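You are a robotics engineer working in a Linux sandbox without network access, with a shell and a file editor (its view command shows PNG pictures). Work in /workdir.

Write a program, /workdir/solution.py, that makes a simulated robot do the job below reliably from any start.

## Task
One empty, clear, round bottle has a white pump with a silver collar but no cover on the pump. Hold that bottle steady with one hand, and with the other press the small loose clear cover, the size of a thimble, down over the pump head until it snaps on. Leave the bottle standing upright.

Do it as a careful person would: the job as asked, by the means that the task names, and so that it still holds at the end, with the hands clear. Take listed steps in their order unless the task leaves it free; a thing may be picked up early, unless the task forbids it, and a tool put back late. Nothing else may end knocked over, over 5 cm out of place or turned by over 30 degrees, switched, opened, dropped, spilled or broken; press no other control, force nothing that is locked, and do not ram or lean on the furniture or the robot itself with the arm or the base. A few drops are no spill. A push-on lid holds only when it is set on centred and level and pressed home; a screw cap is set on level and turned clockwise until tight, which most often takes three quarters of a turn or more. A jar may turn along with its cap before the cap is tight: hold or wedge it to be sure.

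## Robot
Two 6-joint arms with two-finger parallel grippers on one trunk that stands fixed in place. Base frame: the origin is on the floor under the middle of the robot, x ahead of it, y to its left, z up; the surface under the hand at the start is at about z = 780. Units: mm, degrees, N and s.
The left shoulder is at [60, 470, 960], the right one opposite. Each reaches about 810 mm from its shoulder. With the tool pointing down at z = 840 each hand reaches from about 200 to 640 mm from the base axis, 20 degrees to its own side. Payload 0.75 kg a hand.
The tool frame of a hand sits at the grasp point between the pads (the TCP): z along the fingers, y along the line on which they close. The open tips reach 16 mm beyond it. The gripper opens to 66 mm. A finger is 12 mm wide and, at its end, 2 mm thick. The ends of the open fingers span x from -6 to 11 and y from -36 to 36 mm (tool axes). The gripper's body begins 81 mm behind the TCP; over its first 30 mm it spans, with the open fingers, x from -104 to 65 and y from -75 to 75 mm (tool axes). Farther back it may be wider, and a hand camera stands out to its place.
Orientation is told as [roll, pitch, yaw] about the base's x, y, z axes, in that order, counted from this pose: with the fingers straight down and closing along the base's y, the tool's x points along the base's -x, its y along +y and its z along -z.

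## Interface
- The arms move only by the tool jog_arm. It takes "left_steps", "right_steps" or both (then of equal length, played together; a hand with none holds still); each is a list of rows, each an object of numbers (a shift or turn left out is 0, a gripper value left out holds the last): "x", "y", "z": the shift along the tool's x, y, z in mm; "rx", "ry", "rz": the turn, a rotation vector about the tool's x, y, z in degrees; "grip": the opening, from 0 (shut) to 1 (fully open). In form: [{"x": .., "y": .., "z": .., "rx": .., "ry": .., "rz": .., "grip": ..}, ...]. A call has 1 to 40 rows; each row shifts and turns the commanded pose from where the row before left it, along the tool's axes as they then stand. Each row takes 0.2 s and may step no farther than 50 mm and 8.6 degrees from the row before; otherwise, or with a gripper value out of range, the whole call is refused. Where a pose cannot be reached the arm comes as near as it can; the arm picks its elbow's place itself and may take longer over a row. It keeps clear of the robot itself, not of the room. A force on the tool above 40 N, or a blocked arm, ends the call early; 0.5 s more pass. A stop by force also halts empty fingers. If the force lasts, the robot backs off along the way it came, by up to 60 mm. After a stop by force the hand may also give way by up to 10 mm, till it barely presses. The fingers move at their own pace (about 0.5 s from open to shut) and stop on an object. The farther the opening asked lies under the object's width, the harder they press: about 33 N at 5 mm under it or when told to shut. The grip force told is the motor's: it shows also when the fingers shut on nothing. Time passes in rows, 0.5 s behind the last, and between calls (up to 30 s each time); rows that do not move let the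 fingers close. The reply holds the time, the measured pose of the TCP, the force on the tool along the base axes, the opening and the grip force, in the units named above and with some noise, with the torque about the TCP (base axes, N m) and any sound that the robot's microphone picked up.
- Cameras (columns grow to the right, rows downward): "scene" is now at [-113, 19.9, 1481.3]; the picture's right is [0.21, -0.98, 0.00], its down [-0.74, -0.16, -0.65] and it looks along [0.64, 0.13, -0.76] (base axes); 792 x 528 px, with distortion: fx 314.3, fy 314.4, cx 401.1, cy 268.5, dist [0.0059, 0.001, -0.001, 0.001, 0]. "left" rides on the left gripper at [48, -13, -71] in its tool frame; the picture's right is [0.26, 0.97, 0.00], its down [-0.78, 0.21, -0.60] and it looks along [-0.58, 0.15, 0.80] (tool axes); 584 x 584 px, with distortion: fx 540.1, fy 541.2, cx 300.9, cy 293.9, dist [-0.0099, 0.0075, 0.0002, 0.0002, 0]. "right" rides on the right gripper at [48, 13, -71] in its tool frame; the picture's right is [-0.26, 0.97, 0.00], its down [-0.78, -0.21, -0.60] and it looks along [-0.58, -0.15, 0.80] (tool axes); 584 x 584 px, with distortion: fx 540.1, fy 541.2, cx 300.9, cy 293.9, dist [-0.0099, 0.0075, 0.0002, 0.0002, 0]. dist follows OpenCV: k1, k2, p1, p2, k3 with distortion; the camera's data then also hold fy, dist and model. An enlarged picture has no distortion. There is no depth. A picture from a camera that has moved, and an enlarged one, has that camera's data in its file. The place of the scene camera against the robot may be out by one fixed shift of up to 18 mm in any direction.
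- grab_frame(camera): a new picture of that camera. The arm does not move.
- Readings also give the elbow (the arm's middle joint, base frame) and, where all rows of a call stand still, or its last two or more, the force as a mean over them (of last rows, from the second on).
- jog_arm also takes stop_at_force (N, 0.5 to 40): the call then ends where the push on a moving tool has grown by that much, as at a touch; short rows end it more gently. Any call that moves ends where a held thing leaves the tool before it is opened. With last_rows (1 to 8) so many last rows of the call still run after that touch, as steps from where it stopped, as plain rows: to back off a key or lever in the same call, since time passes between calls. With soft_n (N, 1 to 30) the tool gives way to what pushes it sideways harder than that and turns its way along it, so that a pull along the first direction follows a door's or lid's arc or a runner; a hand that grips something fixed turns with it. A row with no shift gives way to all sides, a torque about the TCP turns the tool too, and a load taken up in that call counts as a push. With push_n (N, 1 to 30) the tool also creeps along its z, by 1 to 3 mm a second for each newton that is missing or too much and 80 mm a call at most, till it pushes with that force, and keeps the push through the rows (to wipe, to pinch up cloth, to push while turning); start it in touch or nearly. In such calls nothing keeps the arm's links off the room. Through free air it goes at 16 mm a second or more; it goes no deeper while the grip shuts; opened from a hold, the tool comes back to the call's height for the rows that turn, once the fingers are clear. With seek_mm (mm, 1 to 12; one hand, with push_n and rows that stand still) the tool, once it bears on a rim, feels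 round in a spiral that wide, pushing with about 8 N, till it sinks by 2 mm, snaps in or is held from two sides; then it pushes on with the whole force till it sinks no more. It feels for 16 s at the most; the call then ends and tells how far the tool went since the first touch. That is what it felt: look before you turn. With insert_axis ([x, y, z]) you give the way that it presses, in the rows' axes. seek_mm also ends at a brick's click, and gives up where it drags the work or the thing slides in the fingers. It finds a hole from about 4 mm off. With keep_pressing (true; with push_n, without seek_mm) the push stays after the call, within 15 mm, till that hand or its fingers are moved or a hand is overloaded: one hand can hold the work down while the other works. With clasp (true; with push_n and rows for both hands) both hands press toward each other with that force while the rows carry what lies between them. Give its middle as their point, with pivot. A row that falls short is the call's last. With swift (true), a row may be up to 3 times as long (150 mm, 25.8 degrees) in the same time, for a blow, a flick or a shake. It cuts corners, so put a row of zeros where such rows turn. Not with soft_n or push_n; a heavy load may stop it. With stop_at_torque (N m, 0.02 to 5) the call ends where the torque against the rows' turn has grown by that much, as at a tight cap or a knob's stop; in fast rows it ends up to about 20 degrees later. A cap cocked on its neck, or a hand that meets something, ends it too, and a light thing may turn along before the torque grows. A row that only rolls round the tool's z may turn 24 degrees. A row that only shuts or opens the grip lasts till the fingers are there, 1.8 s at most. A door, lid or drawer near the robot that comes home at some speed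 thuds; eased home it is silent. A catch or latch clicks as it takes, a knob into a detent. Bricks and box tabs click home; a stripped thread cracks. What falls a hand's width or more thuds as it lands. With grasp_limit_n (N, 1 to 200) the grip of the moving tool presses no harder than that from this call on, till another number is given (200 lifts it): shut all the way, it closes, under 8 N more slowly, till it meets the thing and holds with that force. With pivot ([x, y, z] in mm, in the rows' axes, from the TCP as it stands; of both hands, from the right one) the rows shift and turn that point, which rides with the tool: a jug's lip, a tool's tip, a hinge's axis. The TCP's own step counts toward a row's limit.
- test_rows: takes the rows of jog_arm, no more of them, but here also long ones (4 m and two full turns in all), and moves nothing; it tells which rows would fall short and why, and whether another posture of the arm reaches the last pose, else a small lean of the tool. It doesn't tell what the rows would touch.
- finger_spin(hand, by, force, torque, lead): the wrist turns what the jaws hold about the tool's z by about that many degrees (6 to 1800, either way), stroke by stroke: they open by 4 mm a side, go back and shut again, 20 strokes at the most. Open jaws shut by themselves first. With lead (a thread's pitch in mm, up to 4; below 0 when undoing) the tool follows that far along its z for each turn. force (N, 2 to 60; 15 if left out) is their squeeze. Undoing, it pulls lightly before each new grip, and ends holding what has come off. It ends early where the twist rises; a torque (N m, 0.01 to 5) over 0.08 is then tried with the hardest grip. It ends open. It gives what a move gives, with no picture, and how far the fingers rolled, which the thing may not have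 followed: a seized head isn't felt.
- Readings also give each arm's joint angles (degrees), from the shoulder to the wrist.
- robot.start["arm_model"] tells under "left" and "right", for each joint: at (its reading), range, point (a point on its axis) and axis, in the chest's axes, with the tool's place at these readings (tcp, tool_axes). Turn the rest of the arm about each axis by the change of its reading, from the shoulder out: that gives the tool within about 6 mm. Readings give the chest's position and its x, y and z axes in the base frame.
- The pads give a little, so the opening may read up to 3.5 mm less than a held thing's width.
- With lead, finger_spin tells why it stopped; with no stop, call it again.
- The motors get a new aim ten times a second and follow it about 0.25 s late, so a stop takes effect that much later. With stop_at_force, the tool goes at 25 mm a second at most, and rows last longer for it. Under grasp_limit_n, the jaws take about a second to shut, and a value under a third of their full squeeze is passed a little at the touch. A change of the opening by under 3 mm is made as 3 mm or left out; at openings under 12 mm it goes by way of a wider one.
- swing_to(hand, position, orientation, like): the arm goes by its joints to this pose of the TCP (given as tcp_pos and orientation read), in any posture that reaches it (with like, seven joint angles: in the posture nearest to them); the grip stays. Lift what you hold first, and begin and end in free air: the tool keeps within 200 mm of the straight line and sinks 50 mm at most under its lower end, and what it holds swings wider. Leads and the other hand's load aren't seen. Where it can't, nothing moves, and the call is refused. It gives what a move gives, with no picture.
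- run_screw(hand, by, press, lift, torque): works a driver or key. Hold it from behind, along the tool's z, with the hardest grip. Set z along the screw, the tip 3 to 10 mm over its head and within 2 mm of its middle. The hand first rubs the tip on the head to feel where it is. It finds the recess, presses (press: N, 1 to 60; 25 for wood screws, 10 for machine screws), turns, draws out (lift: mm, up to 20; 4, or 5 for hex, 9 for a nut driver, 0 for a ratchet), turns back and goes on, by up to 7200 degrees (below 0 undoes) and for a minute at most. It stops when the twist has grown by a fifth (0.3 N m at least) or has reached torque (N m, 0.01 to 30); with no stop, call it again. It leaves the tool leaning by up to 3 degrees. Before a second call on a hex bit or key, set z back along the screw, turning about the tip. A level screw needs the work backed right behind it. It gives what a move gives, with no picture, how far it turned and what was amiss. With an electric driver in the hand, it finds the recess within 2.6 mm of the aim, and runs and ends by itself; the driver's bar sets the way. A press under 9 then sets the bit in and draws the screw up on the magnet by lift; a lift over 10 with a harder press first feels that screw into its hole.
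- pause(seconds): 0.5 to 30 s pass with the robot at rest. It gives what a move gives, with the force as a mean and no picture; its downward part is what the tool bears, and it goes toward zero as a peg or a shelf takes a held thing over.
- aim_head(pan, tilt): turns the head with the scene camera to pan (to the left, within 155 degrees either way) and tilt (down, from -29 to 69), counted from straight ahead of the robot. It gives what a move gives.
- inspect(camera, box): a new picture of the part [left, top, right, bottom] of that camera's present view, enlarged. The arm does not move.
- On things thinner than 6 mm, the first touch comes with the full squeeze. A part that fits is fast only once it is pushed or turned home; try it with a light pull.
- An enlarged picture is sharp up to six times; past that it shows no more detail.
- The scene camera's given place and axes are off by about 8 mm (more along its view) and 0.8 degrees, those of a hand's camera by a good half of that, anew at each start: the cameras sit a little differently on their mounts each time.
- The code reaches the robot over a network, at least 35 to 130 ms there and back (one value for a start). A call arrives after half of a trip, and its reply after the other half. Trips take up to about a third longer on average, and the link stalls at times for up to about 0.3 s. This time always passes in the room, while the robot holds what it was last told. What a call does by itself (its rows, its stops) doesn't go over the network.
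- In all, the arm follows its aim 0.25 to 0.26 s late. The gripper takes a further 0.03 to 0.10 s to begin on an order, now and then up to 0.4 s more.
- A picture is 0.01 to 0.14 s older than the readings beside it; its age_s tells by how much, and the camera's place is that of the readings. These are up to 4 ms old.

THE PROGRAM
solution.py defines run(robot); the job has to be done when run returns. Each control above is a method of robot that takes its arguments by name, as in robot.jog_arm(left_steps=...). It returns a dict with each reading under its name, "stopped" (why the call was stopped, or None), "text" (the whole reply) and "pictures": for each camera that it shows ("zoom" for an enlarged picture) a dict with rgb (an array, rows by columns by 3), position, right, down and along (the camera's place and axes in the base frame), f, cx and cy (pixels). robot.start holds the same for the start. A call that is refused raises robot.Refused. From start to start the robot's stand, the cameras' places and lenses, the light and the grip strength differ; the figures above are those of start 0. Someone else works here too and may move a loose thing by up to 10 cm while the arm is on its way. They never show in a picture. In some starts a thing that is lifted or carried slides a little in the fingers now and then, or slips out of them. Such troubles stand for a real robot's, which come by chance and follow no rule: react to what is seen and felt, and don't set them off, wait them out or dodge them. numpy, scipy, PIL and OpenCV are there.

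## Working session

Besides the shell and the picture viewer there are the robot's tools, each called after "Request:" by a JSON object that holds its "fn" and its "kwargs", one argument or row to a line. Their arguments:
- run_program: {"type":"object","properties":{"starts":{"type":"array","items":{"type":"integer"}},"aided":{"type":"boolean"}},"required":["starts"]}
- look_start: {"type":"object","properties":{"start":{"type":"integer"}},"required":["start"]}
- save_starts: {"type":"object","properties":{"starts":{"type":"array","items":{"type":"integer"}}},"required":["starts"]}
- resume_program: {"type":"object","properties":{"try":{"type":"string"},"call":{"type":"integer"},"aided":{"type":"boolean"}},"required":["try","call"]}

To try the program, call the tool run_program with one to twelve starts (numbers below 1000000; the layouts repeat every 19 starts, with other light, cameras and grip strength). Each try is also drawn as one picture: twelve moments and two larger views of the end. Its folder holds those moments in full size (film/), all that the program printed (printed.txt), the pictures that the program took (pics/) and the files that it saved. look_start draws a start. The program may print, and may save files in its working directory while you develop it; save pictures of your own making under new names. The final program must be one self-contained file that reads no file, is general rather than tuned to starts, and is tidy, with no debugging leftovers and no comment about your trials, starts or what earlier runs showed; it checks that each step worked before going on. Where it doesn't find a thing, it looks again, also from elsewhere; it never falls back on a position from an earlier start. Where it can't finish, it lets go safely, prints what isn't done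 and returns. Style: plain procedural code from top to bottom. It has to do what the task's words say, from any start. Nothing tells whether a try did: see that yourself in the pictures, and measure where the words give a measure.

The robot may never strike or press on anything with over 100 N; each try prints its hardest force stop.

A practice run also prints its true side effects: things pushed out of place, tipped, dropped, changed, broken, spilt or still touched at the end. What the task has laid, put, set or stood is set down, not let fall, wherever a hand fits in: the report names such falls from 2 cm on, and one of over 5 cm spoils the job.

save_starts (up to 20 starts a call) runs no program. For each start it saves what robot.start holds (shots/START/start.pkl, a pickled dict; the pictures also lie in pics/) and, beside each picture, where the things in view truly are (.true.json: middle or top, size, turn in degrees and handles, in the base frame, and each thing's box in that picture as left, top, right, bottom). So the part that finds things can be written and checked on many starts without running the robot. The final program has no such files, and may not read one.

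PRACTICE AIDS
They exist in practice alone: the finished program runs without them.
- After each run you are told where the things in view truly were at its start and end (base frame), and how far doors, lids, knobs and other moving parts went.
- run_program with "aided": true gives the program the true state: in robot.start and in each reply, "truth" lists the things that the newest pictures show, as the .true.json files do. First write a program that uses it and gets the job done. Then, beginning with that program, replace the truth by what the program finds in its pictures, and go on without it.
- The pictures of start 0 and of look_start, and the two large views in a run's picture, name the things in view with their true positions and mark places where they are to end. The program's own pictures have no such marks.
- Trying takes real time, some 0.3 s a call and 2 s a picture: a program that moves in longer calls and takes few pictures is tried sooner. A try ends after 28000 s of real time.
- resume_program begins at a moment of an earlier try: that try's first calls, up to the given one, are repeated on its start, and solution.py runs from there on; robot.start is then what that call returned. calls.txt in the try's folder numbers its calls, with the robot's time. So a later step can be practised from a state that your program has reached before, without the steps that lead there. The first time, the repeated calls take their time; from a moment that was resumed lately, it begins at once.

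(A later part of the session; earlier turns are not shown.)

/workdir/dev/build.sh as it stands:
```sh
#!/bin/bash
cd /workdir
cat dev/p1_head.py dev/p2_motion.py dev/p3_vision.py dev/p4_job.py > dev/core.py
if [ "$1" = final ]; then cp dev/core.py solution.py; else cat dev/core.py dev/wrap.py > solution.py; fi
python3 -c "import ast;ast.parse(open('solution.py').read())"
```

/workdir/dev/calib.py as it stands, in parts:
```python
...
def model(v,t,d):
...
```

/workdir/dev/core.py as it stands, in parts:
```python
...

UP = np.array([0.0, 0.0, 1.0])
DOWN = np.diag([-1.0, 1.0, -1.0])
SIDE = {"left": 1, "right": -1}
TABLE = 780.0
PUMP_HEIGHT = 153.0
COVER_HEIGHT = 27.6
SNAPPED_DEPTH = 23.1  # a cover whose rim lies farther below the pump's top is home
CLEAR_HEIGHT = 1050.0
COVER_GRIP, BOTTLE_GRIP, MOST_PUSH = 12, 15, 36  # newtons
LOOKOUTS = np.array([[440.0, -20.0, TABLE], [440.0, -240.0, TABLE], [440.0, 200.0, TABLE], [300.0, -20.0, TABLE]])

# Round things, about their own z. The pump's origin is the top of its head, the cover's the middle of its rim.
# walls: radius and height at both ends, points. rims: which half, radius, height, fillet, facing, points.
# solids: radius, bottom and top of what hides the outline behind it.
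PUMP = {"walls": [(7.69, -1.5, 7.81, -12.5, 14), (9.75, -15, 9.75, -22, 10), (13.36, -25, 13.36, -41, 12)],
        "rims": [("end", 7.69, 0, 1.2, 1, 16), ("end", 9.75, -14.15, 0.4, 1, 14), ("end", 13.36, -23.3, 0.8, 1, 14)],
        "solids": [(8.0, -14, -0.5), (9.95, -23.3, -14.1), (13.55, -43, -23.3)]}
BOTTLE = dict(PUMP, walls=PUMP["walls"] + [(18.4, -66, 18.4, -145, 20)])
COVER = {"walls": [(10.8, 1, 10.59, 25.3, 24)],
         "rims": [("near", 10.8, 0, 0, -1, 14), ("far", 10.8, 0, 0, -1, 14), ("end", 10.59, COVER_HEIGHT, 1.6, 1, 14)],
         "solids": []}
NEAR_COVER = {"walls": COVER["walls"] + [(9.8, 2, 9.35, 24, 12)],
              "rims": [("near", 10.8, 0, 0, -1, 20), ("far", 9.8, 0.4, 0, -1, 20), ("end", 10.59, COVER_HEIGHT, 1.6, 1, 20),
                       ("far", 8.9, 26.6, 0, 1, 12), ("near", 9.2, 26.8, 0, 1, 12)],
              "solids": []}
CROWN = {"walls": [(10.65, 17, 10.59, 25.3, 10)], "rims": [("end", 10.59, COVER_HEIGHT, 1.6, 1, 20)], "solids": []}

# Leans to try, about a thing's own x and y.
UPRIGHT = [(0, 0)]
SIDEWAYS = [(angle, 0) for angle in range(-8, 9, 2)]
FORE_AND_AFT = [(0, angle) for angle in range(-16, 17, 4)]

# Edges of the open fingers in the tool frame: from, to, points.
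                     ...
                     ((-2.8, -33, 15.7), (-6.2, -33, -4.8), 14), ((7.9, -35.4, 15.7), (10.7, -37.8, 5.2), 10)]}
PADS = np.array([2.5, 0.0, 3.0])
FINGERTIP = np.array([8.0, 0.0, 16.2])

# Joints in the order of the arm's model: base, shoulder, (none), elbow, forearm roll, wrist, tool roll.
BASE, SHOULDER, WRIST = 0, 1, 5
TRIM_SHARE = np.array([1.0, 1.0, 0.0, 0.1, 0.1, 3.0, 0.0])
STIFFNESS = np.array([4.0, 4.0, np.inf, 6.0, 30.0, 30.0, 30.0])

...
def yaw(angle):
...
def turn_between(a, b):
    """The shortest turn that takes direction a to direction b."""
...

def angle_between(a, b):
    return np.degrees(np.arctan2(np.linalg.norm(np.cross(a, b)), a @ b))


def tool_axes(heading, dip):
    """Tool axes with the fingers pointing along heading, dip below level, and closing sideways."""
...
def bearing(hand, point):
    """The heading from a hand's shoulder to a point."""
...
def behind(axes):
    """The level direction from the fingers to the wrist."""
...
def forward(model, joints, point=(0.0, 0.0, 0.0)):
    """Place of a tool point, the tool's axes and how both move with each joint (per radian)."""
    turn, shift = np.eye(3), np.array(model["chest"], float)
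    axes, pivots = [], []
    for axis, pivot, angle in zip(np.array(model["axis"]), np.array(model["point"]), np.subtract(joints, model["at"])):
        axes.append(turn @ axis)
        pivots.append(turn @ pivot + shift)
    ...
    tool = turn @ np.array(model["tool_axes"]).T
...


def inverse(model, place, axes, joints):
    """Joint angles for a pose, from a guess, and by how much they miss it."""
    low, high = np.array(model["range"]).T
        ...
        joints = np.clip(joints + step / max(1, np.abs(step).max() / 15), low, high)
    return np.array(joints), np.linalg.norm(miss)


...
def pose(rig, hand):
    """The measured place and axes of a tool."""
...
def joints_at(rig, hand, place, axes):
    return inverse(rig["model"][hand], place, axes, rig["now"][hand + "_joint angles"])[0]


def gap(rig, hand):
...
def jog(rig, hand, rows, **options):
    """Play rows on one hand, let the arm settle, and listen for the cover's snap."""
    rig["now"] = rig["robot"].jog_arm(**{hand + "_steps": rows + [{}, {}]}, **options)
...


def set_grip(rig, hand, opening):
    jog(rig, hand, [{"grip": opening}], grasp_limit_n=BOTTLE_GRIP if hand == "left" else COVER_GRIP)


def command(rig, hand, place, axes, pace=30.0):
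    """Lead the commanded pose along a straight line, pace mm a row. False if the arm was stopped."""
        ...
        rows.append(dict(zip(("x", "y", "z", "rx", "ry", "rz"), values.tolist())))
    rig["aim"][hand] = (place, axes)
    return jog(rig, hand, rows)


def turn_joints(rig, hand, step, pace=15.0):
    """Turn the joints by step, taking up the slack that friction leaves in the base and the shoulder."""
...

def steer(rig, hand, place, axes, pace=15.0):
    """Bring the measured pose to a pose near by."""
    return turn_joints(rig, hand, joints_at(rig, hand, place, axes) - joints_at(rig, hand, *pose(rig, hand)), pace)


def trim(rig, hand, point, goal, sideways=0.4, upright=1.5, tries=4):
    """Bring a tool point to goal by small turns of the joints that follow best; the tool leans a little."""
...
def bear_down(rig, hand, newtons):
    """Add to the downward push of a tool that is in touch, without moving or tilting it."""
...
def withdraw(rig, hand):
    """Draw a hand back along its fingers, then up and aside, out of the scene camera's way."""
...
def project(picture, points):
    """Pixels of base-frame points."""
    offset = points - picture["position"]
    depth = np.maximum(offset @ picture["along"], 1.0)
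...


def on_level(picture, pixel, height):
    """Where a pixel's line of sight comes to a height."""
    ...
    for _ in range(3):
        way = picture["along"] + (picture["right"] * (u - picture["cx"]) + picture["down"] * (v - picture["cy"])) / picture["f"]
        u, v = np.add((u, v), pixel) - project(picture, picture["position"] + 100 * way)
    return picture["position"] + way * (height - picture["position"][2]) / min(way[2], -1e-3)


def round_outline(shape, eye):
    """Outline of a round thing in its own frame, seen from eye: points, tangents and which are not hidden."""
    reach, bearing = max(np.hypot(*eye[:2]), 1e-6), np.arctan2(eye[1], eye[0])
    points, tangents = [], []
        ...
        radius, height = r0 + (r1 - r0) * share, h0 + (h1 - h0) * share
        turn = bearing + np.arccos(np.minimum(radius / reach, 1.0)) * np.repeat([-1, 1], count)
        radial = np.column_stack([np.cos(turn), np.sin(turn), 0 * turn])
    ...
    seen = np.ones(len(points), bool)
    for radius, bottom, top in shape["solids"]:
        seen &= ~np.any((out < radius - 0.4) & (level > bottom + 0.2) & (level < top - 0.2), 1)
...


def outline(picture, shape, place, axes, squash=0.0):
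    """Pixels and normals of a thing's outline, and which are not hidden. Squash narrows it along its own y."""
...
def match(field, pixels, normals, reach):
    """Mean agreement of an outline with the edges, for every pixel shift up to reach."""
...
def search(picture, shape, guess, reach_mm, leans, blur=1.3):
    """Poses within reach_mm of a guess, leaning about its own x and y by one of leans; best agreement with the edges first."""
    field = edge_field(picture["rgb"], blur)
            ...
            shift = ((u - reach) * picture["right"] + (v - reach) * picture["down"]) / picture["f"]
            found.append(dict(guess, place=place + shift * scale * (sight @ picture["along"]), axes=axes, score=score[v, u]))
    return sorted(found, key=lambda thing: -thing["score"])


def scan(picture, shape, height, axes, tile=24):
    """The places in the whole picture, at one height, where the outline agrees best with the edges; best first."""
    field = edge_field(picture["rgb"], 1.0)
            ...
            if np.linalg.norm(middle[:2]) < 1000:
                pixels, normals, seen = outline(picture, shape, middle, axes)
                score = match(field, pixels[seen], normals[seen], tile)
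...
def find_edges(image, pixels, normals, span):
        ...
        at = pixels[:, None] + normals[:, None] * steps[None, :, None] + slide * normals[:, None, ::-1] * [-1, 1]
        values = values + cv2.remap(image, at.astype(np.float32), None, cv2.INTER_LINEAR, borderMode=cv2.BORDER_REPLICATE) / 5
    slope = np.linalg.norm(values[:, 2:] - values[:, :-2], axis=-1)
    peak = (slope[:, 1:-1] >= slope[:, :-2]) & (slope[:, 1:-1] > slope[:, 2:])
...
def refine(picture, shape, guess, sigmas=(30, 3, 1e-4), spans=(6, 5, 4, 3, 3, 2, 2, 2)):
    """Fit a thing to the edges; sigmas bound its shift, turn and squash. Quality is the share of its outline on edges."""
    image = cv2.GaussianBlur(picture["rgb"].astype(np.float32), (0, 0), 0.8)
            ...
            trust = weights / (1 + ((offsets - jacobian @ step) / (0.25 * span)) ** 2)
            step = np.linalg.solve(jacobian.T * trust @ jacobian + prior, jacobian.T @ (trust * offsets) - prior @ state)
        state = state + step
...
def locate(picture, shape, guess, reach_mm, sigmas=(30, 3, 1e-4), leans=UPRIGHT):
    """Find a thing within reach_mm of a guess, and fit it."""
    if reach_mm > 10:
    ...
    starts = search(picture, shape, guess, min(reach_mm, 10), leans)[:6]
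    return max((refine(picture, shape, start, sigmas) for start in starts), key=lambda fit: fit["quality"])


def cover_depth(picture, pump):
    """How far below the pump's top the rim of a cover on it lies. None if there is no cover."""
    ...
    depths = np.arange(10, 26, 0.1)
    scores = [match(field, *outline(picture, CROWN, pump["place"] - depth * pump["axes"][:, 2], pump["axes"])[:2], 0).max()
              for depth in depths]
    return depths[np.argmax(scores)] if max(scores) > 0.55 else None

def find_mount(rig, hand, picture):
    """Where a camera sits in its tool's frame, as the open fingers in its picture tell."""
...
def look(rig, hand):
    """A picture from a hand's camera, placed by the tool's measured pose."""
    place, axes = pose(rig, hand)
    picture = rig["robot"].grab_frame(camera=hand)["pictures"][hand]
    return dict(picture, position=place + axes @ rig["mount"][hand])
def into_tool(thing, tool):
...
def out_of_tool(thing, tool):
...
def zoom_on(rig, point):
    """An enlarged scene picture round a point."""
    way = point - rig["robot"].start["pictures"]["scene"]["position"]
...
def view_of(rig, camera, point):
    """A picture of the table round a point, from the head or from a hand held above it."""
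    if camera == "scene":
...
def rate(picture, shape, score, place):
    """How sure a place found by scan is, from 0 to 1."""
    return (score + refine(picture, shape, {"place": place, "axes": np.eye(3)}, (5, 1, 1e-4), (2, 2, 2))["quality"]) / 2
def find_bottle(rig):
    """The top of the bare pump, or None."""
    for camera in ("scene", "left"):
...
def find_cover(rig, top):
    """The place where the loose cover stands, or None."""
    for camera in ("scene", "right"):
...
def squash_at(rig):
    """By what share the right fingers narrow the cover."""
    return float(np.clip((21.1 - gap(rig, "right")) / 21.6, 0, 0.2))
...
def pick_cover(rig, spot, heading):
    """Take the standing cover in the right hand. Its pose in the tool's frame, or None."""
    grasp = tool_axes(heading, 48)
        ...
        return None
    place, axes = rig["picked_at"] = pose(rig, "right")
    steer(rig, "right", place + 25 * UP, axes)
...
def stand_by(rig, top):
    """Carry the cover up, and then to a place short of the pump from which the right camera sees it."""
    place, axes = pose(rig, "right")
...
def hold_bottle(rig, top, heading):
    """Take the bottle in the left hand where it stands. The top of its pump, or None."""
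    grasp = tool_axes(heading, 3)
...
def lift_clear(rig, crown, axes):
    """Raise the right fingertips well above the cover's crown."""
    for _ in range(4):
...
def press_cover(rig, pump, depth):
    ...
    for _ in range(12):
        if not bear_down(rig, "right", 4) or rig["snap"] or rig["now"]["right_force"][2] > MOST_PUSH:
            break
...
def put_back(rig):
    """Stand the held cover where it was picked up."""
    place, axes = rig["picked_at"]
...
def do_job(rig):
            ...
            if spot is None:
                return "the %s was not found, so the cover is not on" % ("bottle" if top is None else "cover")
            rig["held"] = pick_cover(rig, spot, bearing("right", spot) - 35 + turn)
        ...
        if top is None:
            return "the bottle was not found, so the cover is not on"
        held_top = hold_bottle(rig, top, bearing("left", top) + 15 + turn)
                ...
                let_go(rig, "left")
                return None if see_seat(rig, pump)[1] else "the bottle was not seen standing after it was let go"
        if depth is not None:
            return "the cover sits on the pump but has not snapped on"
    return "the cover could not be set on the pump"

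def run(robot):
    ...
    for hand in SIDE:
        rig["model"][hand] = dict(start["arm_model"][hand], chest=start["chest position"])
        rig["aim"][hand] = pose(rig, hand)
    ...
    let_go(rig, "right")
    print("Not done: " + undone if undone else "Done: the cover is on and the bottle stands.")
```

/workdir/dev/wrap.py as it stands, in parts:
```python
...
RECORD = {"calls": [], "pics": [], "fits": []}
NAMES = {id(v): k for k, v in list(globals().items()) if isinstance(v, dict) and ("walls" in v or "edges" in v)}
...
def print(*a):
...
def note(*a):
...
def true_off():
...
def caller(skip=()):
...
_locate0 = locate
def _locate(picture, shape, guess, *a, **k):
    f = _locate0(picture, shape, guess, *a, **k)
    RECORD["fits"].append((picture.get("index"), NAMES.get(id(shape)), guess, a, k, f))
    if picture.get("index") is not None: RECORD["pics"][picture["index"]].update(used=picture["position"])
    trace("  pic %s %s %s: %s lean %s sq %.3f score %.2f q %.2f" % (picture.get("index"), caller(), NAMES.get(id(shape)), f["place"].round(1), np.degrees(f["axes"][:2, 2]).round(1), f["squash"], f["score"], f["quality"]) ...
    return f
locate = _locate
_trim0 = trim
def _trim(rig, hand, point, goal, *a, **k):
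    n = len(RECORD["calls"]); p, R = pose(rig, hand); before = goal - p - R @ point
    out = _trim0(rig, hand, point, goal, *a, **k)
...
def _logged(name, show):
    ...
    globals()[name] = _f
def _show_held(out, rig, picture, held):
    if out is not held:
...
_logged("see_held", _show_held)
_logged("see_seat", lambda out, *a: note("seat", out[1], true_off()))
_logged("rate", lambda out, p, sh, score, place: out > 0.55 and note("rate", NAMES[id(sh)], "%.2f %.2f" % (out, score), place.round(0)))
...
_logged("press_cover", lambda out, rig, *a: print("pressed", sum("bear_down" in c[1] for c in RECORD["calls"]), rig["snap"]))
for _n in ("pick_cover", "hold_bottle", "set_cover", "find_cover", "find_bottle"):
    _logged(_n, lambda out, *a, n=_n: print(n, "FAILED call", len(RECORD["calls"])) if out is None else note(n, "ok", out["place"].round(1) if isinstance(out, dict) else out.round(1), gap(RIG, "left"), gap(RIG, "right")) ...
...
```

View /tmp/m.png

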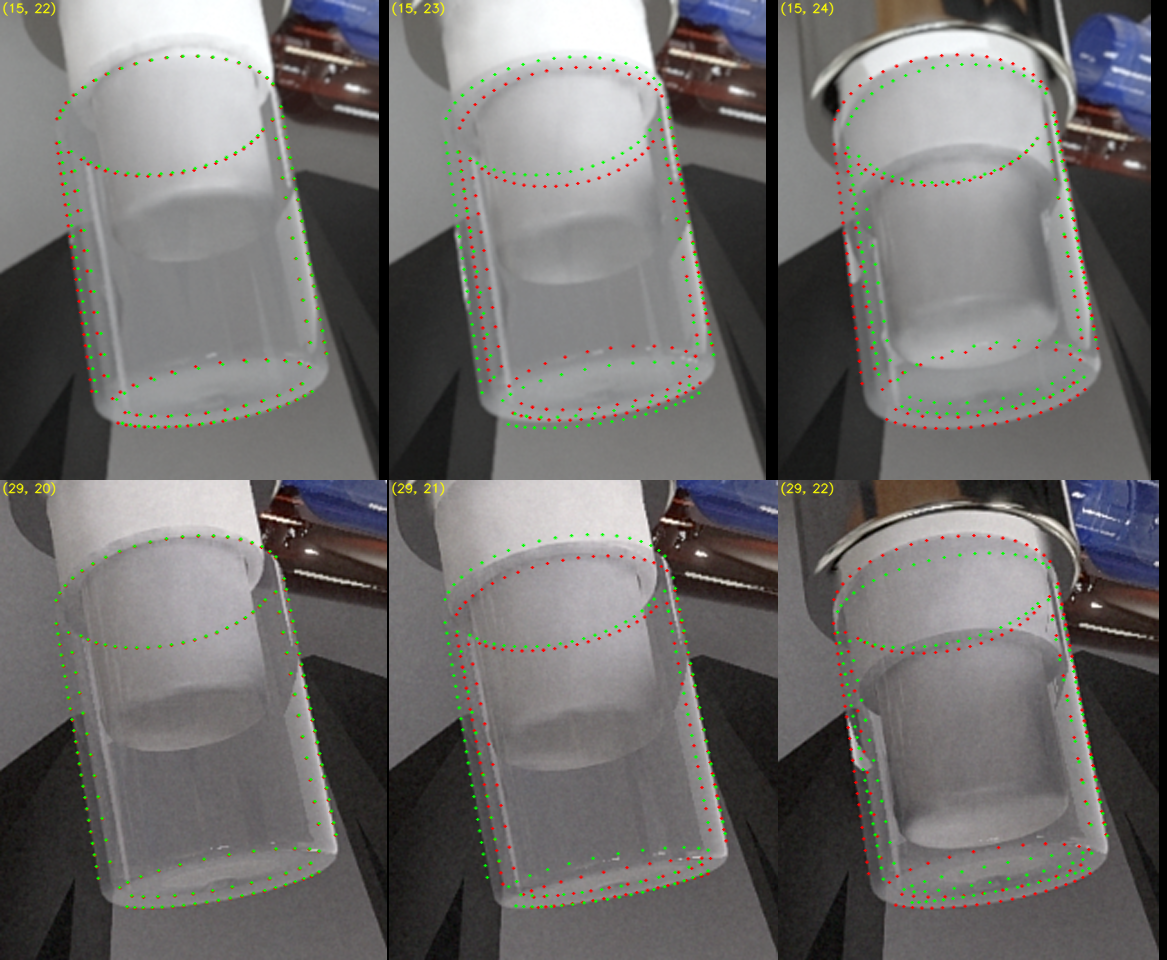

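```bash
cd /workdir; mkdir -p dev/old/v14; cp dev/p[1-4]*.py dev/wrap.py dev/old/v14/
python3 - <<'E'
import re
p='/workdir/dev/p1_head.py'; s=open(p).read()
a=s.index('UP = np.array'); b=s.index('# Leans to try')
s=s[:a]+'''UP = np.array([0.0, 0.0, 1.0])
DOWN = np.diag([-1.0, 1.0, -1.0])
SIDE = {"left": 1, "right": -1}
TABLE = 780.0
CLEAR_HEIGHT = 1050.0
LOOKOUTS = np.array([[440, -20, TABLE], [440, -240, TABLE], [440, 200, TABLE], [300, -20, TABLE]])
PUMP_HEIGHT = 153.0
COVER_HEIGHT = 27.6
SNAPPED_DEPTH = 23.1  # a cover whose rim lies farther below the pump's top is home
GRIP_NEWTONS = {"left": 15, "right": 12}
MOST_PUSH_NEWTONS = 36

# Round things, about their own z. The pump's origin is the top of its head, the cover's the middle of its rim.
#   walls: radius and height at both ends, points.
#   rims: which half, radius, height, fillet, facing, points.
#   solids: radius, bottom and top of what hides the outline behind it.
#   sure: the share of the outline that has to lie on edges for a fit to count.
PUMP = {"walls": [(7.69, -1.5, 7.81, -12.5, 14), (9.75, -15, 9.75, -22, 10), (13.36, -25, 13.36, -41, 12)],
        "rims": [("end", 7.69, 0, 1.2, 1, 16), ("end", 9.75, -14.15, 0.4, 1, 14), ("end", 13.36, -23.3, 0.8, 1, 14)],
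        "solids": [(8.0, -14, -0.5), (9.95, -23.3, -14.1), (13.55, -43, -23.3)],
        "sure": 0.68}
BOTTLE = dict(PUMP, walls=PUMP["walls"] + [(18.4, -66, 18.4, -145, 20)], sure=0.62)
COVER = {"walls": [(10.8, 1, 10.59, 25.3, 24)],
         "rims": [("near", 10.8, 0, 0, -1, 14), ("far", 10.8, 0, 0, -1, 14), ("end", 10.59, COVER_HEIGHT, 1.6, 1, 14)],
         "sure": 0.72}
NEAR_COVER = {"walls": COVER["walls"] + [(9.8, 2, 9.35, 24, 12)],
              "rims": [("near", 10.8, 0, 0, -1, 20), ("far", 9.8, 0.4, 0, -1, 20), ("far", 8.9, 26.6, 0, 1, 12),
                       ("near", 9.2, 26.8, 0, 1, 12), ("end", 10.59, COVER_HEIGHT, 1.6, 1, 20)],
              "sure": 0.5}
CROWN = {"walls": [(10.65, 17, 10.59, 25.3, 10)], "rims": [("end", 10.59, COVER_HEIGHT, 1.6, 1, 20)]}

'''+s[b:]
s=s.replace('''PADS = np.array([2.5, 0.0, 3.0])
FINGERTIP = np.array([8.0, 0.0, 16.2])

# Joints in the order of the arm's model: base, shoulder, (none), elbow, forearm roll, wrist, tool roll.
BASE, SHOULDER, WRIST = 0, 1, 5
''','''PADS = np.array([2.5, 0.0, 3.0])
FINGERTIP = np.array([8.0, 0.0, 16.2])

# Joints in the order of the arm's model: base, shoulder, (none), elbow, forearm roll, wrist, tool roll.
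# TRIM_SHARE weighs them in small corrections; STIFFNESS is in N m per degree.
BASE, SHOULDER = 0, 1
''')
s=s.replace('''    axes, pivots = [], []
    for axis, pivot, angle in zip(np.array(model["axis"]), np.array(model["point"]), np.subtract(joints, model["at"])):
''','''    angles = np.subtract(joints, model["at"])
    axes, pivots = [], []
    for axis, pivot, angle in zip(np.array(model["axis"]), np.array(model["point"]), angles):
''')
s=s.replace('''    """Joint angles for a pose, from a guess, and by how much they miss it."""''','''    """Joint angles for a pose, starting from a guess."""''')
s=s.replace('''    return np.array(joints), np.linalg.norm(miss)
''','''    return np.array(joints)
''')
open(p,'w').write(s.rstrip('\n')+'\n\n\n')

p='/workdir/dev/p2_motion.py'; s=open(p).read()
s=s.replace('''rig["now"][hand + "_joint angles"])[0]''','''rig["now"][hand + "_joint angles"])''')
s=s.replace('''    """Play rows on one hand, let the arm settle, and listen for the cover's snap."""''','''    """Play rows on one hand, let the arm settle, and listen for the cover's snap. False if the arm was stopped."""''')
s=s.replace('''grasp_limit_n=BOTTLE_GRIP if hand == "left" else COVER_GRIP)''','''grasp_limit_n=GRIP_NEWTONS[hand])''')
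s=s.replace('''    rig["aim"][hand] = (place, axes)
    return jog(rig, hand, rows)
''','''    if not jog(rig, hand, rows):
        return False
    rig["aim"][hand] = (place, axes)
    return True
''')
s=s.replace('''    """Bring the measured pose to a pose near by."""
    return turn_joints(rig, hand, joints_at(rig, hand, place, axes) - joints_at(rig, hand, *pose(rig, hand)), pace)''','''    """Bring the measured pose to a pose near by."""
    step = joints_at(rig, hand, place, axes) - joints_at(rig, hand, *pose(rig, hand))
    return turn_joints(rig, hand, step)''').replace('def steer(rig, hand, place, axes, pace=15.0):','def steer(rig, hand, place, axes):')
open(p,'w').write(s.strip('\n')+'\n\n\n')

p='/workdir/dev/p3_vision.py'; s=open(p).read()
s=s.replace('''        way = picture["along"] + (picture["right"] * (u - picture["cx"]) + picture["down"] * (v - picture["cy"])) / picture["f"]
''','''        x, y = (u - picture["cx"]) / picture["f"], (v - picture["cy"]) / picture["f"]
        way = picture["along"] + x * picture["right"] + y * picture["down"]
''')
s=s.replace('''    reach, bearing = max(np.hypot(*eye[:2]), 1e-6), np.arctan2(eye[1], eye[0])''','''    reach, toward = max(np.hypot(*eye[:2]), 1e-6), np.arctan2(eye[1], eye[0])''')
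s=s.replace('turn = bearing + ','turn = toward + ')
s=s.replace('in shape["solids"]:','in shape.get("solids", []):')
s=s.replace('''    """Poses within reach_mm of a guess, leaning about its own x and y by one of leans; best agreement with the edges first."""''','''    """Poses within reach_mm of a guess, each with one of leans; the best agreement with the edges first."""''')
s=s.replace('''            found.append(dict(guess, place=place + shift * scale * (sight @ picture["along"]), axes=axes, score=score[v, u]))''','''            place = place + shift * scale * (sight @ picture["along"])
            found.append(dict(guess, place=place, axes=axes, score=score[v, u]))''')
s=s.replace('''        values = values + cv2.remap(image, at.astype(np.float32), None, cv2.INTER_LINEAR, borderMode=cv2.BORDER_REPLICATE) / 5
''','''        values += cv2.remap(image, at.astype(np.float32), None, cv2.INTER_LINEAR, borderMode=cv2.BORDER_REPLICATE) / 5
''')
s=s.replace('''    """Fit a thing to the edges; sigmas bound its shift, turn and squash. Quality is the share of its outline on edges."""''','''    """Fit a thing to the edges; sigmas bound its shift, turn and squash. Quality is the share of outline on edges."""''')
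s=s.replace('''            step = np.linalg.solve(jacobian.T * trust @ jacobian + prior, jacobian.T @ (trust * offsets) - prior @ state)''','''            weighted = jacobian.T * trust
            step = np.linalg.solve(weighted @ jacobian + prior, weighted @ offsets - prior @ state)''')
s=s.replace('''    """Find a thing within reach_mm of a guess, and fit it."""''','''    """A thing's pose within reach_mm of a guess, or None if it is not seen there."""''')
s=s.replace('''    return max((refine(picture, shape, start, sigmas) for start in starts), key=lambda fit: fit["quality"])
''','''    best = max((refine(picture, shape, start, sigmas) for start in starts), key=lambda fit: fit["quality"])
    return best if best["quality"] > shape["sure"] else None
''')
s=s.replace('''    scores = [match(field, *outline(picture, CROWN, pump["place"] - depth * pump["axes"][:, 2], pump["axes"])[:2], 0).max()
              for depth in depths]
''','''    scores = []
    for depth in depths:
        pixels, normals, _ = outline(picture, CROWN, pump["place"] - depth * pump["axes"][:, 2], pump["axes"])
        scores.append(match(field, pixels, normals, 0).max())
''')
open(p,'w').write(s.strip('\n')+'\n\n\n')
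E
cat > dev/p4_job.py <<'E'
# ---------------------------------------------------------------- finding things on the table

def zoom_on(rig, point):
    """An enlarged scene picture round a point."""
    robot = rig["robot"]
    way = point - robot.start["pictures"]["scene"]["position"]
    pan, tilt = np.degrees([np.arctan2(way[1], way[0]), np.arctan2(-way[2], np.hypot(*way[:2]))])
    rig["now"] = robot.aim_head(pan=float(pan), tilt=float(min(tilt, 68)))
    picture = robot.grab_frame(camera="scene")["pictures"]["scene"]
    middle, half = project(picture, point), picture["f"] * np.array([0.36, 0.24])
    box = np.clip([middle - half, middle + half], 0, picture["rgb"].shape[1::-1])
    return robot.inspect(camera="scene", box=box.astype(int).ravel().tolist())["pictures"]["zoom"]


def view_of(rig, camera, point):
    """A picture of the table round a point, from the head or from a hand held above it."""
    if camera == "scene":
        return zoom_on(rig, point + 40 * UP)
    command(rig, camera, np.array([point[0] - 170, point[1] + 50 * SIDE[camera], CLEAR_HEIGHT]), DOWN)
    return look(rig, camera)


def rate(picture, shape, score, place):
    """How sure a place found by scan is, from 0 to 1."""
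    fit = refine(picture, shape, {"place": place, "axes": np.eye(3)}, (5, 1, 1e-4), (2, 2, 2))
    return (score + fit["quality"]) / 2


def find_bottle(rig):
    """The top of the bare pump, or None."""
    for camera in ("scene", "left"):
        for point in LOOKOUTS:
            picture = view_of(rig, camera, point)
            found = [(rate(picture, BOTTLE, score, place), place)
                     for score, place in scan(picture, PUMP, TABLE + PUMP_HEIGHT)]
            merit, top = max(found, key=lambda item: item[0], default=(0, None))
            if merit > PUMP["sure"]:
                return top
    return None


def find_cover(rig, top):
    """The place where the loose cover stands, or None."""
    for camera in ("scene", "right"):
        for point in LOOKOUTS:
            picture = view_of(rig, camera, point)
            behind_pump = on_level(picture, project(picture, top - 20 * UP), TABLE)
            found = [(rate(picture, COVER, score, place), place)
                     for score, place in scan(picture, COVER, TABLE) if np.linalg.norm(place - behind_pump) > 50]
            merit, spot = max(found, key=lambda item: item[0], default=(0, None))
            if merit > COVER["sure"]:
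                return spot
    return None


# ---------------------------------------------------------------- taking hold

def close_in(rig, hand, shape, thing, grasp, height, stages):
    """Bring the open pads round a standing thing, at a height on its axis. The thing's pose, or None.

    Each stage tells how far round to search for the thing, and then how far behind and above the grasp to go.
    """
    for reach, away, above in stages:
        thing = locate(look(rig, hand), shape, thing, reach, leans=SIDEWAYS)
        if thing is None:
            return None
        level = turn_between(UP, thing["axes"][:, 2])
        goal = thing["place"] + level @ ((height + above) * UP + away * behind(grasp) - grasp @ PADS)
        if not steer(rig, hand, goal, level @ grasp):
            return None
    return locate(look(rig, hand), shape, thing, 6, leans=SIDEWAYS)


def squash_at(rig):
    """By what share the right fingers narrow the cover."""
    return float(np.clip((21.1 - gap(rig, "right")) / 21.6, 0, 0.2))


def has_cover(rig):
    return 15 < gap(rig, "right") < 24


def has_bottle(rig):
    return 30 < gap(rig, "left") < 40


def pick_cover(rig, spot, heading):
    """Take the standing cover in the right hand. Its pose in the tool's frame, or None."""
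    grasp = tool_axes(heading, 48)
    if not command(rig, "right", spot + 100 * behind(grasp) + 70 * UP, grasp):
        return None
    cover = {"place": spot, "axes": yaw(heading)}
    cover = close_in(rig, "right", COVER, cover, grasp, 19, [(60, 45, 31), (12, 15, 14), (8, 0, 0)])
    if cover is None:
        return None
    trim(rig, "right", PADS, cover["place"] + 19 * cover["axes"][:, 2], 1.0, 2.0)
    set_grip(rig, "right", 0.0)
    cover = locate(look(rig, "right"), COVER, dict(cover, squash=squash_at(rig)), 4, (30, 3, 0.02))
    if cover is None or not has_cover(rig):
        return None
    place, axes = rig["picked_at"] = pose(rig, "right")
    steer(rig, "right", place + 25 * UP, axes)
    return into_tool(cover, (place, axes))


def hold_bottle(rig, top, heading):
    """Take the bottle in the left hand where it stands. The top of its pump, or None."""
    grasp = tool_axes(heading, 3)
    if not (command(rig, "left", top + 160 * behind(grasp) + 20 * UP, tool_axes(heading + 8, 20))
            and command(rig, "left", top + 130 * behind(grasp) - 55 * UP, grasp)):
        return None
    bottle = {"place": top, "axes": yaw(heading)}
    bottle = close_in(rig, "left", BOTTLE, bottle, grasp, -74, [(60, 45, 0), (14, 12, 0), (8, 0, 0)])
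    if bottle is None:
        return None
    trim(rig, "left", PADS, bottle["place"] - 74 * bottle["axes"][:, 2], 1.2, 5.0)
    set_grip(rig, "left", 0.0)
    return bottle["place"] if has_bottle(rig) else None


# ---------------------------------------------------------------- setting the cover on the pump

def stand_by(rig, top, above=62):
    """Carry the cover up, and then to a place short of the pump from which the right camera sees it."""
    place, axes = pose(rig, "right")
    grasp = tool_axes(bearing("right", top), 48)
    goal = top + 120 * behind(grasp) + above * UP - grasp @ rig["held"]["place"]
    if place[2] < goal[2] - 30:
        command(rig, "right", np.r_[place[:2], goal[2]], axes)
    command(rig, "right", goal, grasp)


def see_held(rig, picture):
    """Renew the cover's pose in the tool's frame if it has slid in the fingers."""
    guess = dict(out_of_tool(rig["held"], pose(rig, "right")), squash=squash_at(rig))
    still = refine(picture, NEAR_COVER, guess, (0.2, 0.5, 0.01), (2, 2))
    moved = locate(picture, NEAR_COVER, guess, 14, (30, 4, 0.01), FORE_AND_AFT)
    if moved is not None and moved["quality"] > still["quality"] + 0.1:
        rig["held"] = into_tool(moved, pose(rig, "right"))


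def bring_over(rig, top):
    """Carry the cover to just above the pump head, in line with it. The pump's pose, or None."""
    for above in (62, 85, 42):
        stand_by(rig, top, above)
        pump = {"place": top, "axes": yaw(bearing("right", top))}
        pump = locate(look(rig, "right"), PUMP, pump, 45, leans=SIDEWAYS)
        if pump is not None:
            break
    for away, above in ((35, 16), (0, 10)):
        if pump is None or not has_cover(rig):
            return None
        held, axes = rig["held"], pose(rig, "right")[1]
        axes = turn_between(axes @ held["axes"][:, 2], pump["axes"][:, 2]) @ axes
        goal = pump["place"] + above * pump["axes"][:, 2] + away * behind(axes) - axes @ held["place"]
        if not steer(rig, "right", goal, axes):
            return None
        picture = look(rig, "right")
        pump = locate(picture, PUMP, pump, 14 if away else 5, leans=SIDEWAYS)
        see_held(rig, picture)
    return pump


def lower_cover(rig, pump):
    """Lower the cover over the pump head by eye and let go. The pump's pose, or None if it did not go on."""
    for step in range(16):
        offset = pump["axes"].T @ (out_of_tool(rig["held"], pose(rig, "right"))["place"] - pump["place"])
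        aside, height = np.hypot(*offset[:2]), offset[2]
        if height < -18 or not has_cover(rig):
            break
        if height < -2:
            goal, tries = max(height - 9, -21), 2
        elif height > 5 or aside > 0.7 + step / 20:
            goal, tries = 3, 4
        else:
            goal, tries = -4, 1
        trim(rig, "right", rig["held"]["place"], pump["place"] + goal * pump["axes"][:, 2], tries=tries)
        picture = look(rig, "right")
        pump = locate(picture, PUMP, pump, 3, (30, 2 if height > 0 else 0.2, 1e-4)) or pump
        if height > -2:
            see_held(rig, picture)
    if has_cover(rig) and height > -8:
        return None
    set_grip(rig, "right", 0.6)
    return pump


# ---------------------------------------------------------------- pressing it home

def point_at(rig, point):
    """Bring the right fingertips to a point without turning the hand."""
    axes = pose(rig, "right")[1]
    steer(rig, "right", point - axes @ FINGERTIP, axes)


def lift_clear(rig, crown):
    """Raise the right fingertips well above the cover's crown."""
    for _ in range(4):
        point_at(rig, crown + 20 * UP)
        place, axes = pose(rig, "right")
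        if (place + axes @ FINGERTIP)[2] > crown[2] + 9:
            break


def press_cover(rig, pump, depth):
    """Press on the cover's crown with the shut right fingertips, ever harder, until it snaps; then draw back."""
    axis = pump["axes"][:, 2]
    crown = pump["place"] + (COVER_HEIGHT - depth) * axis
    lift_clear(rig, crown)
    set_grip(rig, "right", 0.0)
    trim(rig, "right", FINGERTIP, crown + 4 * axis, 0.8, tries=6)
    trim(rig, "right", FINGERTIP, crown - axis, tries=1)
    rest = rig["aim"]["right"]
    for _ in range(12):
        if not bear_down(rig, "right", 4) or rig["snap"] or rig["now"]["right_force"][2] > MOST_PUSH_NEWTONS:
            break
    command(rig, "right", *rest, 10.0)
    lift_clear(rig, crown)
    set_grip(rig, "right", 0.6)
    point_at(rig, crown + 20 * behind(rest[1]))


def see_seat(rig, pump):
    """The pump's pose, and the depth of the cover on it or None. The open right hand draws back to look again."""
    for away in (35, 55, None):
        picture = look(rig, "right")
        seen = locate(picture, PUMP, pump, 10, (30, 0.5, 1e-4))
        depth = None if seen is None else cover_depth(picture, seen)
        if depth is not None:
            return seen, depth
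        if away is not None:
            point_at(rig, pump["place"] + 10 * UP + away * behind(pose(rig, "right")[1]))
    return pump, None


def snap_on(rig, pump):
    """Press the cover that sits on the pump until it is home. The pump's pose and the cover's depth, as seen last."""
    pump, depth = see_seat(rig, pump)
    for _ in range(3):
        if depth is None or not has_bottle(rig):
            break
        press_cover(rig, pump, depth)
        pump, depth = see_seat(rig, pump)
        if is_home(rig, depth):
            break
    return pump, depth


def is_home(rig, depth):
    return depth is not None and (rig["snap"] or depth > SNAPPED_DEPTH)


# ---------------------------------------------------------------- the job

def let_go(rig, hand):
    set_grip(rig, hand, 1.0)
    withdraw(rig, hand)


def put_back(rig):
    """Stand the held cover where it was picked up."""
    place, axes = rig["picked_at"]
    command(rig, "right", place + (PUMP_HEIGHT + 40) * UP, axes)
    command(rig, "right", place + 25 * UP, axes)
    steer(rig, "right", place + UP, axes)


def do_job(rig):
    """Try the job, each time from a slightly different side. What is left undone, or None."""
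    for turn in (0, 10, -5, 20, 5, 15):
        let_go(rig, "left")
        if not has_cover(rig):
            let_go(rig, "right")
            top = find_bottle(rig)
            spot = None if top is None else find_cover(rig, top)
            if spot is None:
                return "the %s was not found, so the cover is not on" % ("bottle" if top is None else "cover")
            rig["held"] = pick_cover(rig, spot, bearing("right", spot) - 35 + turn)
            if rig["held"] is None:
                set_grip(rig, "right", 1.0)
                continue
            stand_by(rig, top)

        top = find_bottle(rig)
        if top is None:
            return "the bottle was not found, so the cover is not on"
        held_top = hold_bottle(rig, top, bearing("left", top) + 15 + turn)
        if held_top is None:
            continue

        pump = bring_over(rig, (top + held_top) / 2)
        pump = None if pump is None else lower_cover(rig, pump)
        if pump is None:
            stand_by(rig, top)
            continue

        pump, depth = snap_on(rig, pump)
        if is_home(rig, depth):
            let_go(rig, "left")
            return None if see_seat(rig, pump)[1] else "the bottle was not seen standing after it was let go"
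        if depth is not None:
            return "the cover sits on the pump but has not snapped on"
    return "the cover could not be set on the pump"


def run(robot):
    start = robot.start
    rig = {"robot": robot, "now": start, "snap": False, "model": {}, "aim": {}, "mount": {}}
    for hand in SIDE:
        rig["model"][hand] = dict(start["arm_model"][hand], chest=start["chest position"])
        rig["aim"][hand] = pose(rig, hand)
        rig["mount"][hand] = find_mount(rig, hand, start["pictures"][hand])
    try:
        undone = do_job(rig)
    except robot.Refused as refusal:
        undone = "the cover is not known to be on, as the robot refused a call: %s" % refusal
    let_go(rig, "left")
    if has_cover(rig):
        put_back(rig)
    let_go(rig, "right")
    print("Not done: " + undone if undone else "Done: the cover is on and the bottle stands.")
E
python3 - <<'E'
p='/workdir/dev/p3_vision.py'; s=open(p).read()
s=s.replace('def scan(picture, shape, height, axes, tile=24):','def scan(picture, shape, height, tile=24):')
s=s.replace('''    """The places in the whole picture, at one height, where the outline agrees best with the edges; best first."""''','''    """Scores and places in the whole picture, at one height, where an upright thing agrees best with the edges."""''')
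s=s.replace('outline(picture, shape, middle, axes)','outline(picture, shape, middle, np.eye(3))')
open(p,'w').write(s)
p='/workdir/dev/wrap.py'; s=open(p).read()
s=s.replace('''    f = _locate0(picture, shape, guess, *a, **k)
''','''    f = _locate0(picture, dict(shape, sure=-1), guess, *a, **k)
''').replace('''f["score"], f["quality"]))
    return f
''','''f["score"], f["quality"]))
    if f["quality"] <= shape["sure"]:
        (trace if shape is NEAR_COVER else print)("  UNSURE pic", picture.get("index"), caller(), NAMES.get(id(shape)), round(f["quality"], 2))
        return None
    return f
''')
a=s.index('def _show_held'); b=s.index('_logged("see_seat"')
s=s[:a]+'''_held0 = see_held
def see_held(rig, picture):
    held = rig["held"]; _held0(rig, picture); out = rig["held"]
    if out is not held:
        d = held["axes"].T @ (out["place"] - held["place"]); ang = angle_between(out["axes"][:, 2], held["axes"][:, 2])
        (print if np.linalg.norm(d) > 1.5 or ang > 3 else trace)("SLID", d.round(1), round(ang, 1), "pic", picture["index"])
    last = [f for f in RECORD["fits"] if f[1] == "PUMP"][-1][5]
    note("off", (last["axes"].T @ (out_of_tool(out, pose(rig, "right"))["place"] - last["place"])).round(1), "true", true_off(), "gap", gap(rig, "right"))
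def angle_between(a, b):
    return np.degrees(np.arctan2(np.linalg.norm(np.cross(a, b)), a @ b))
'''+s[b:]
s=s.replace('"hold_bottle", "set_cover",','"hold_bottle", "bring_over", "lower_cover",')
open(p,'w').write(s)
p='/workdir/dev/p1_head.py'; s=open(p).read()
s=s.replace('''def angle_between(a, b):
    return np.degrees(np.arctan2(np.linalg.norm(np.cross(a, b)), a @ b))


''','')
open(p,'w').write(s)
E
dev/build.sh; awk 'length>120{print FILENAME": "FNR": "length}' dev/core.py; grep -n "angle_between\|WRIST" dev/core.py
```

```text
(no output)
```

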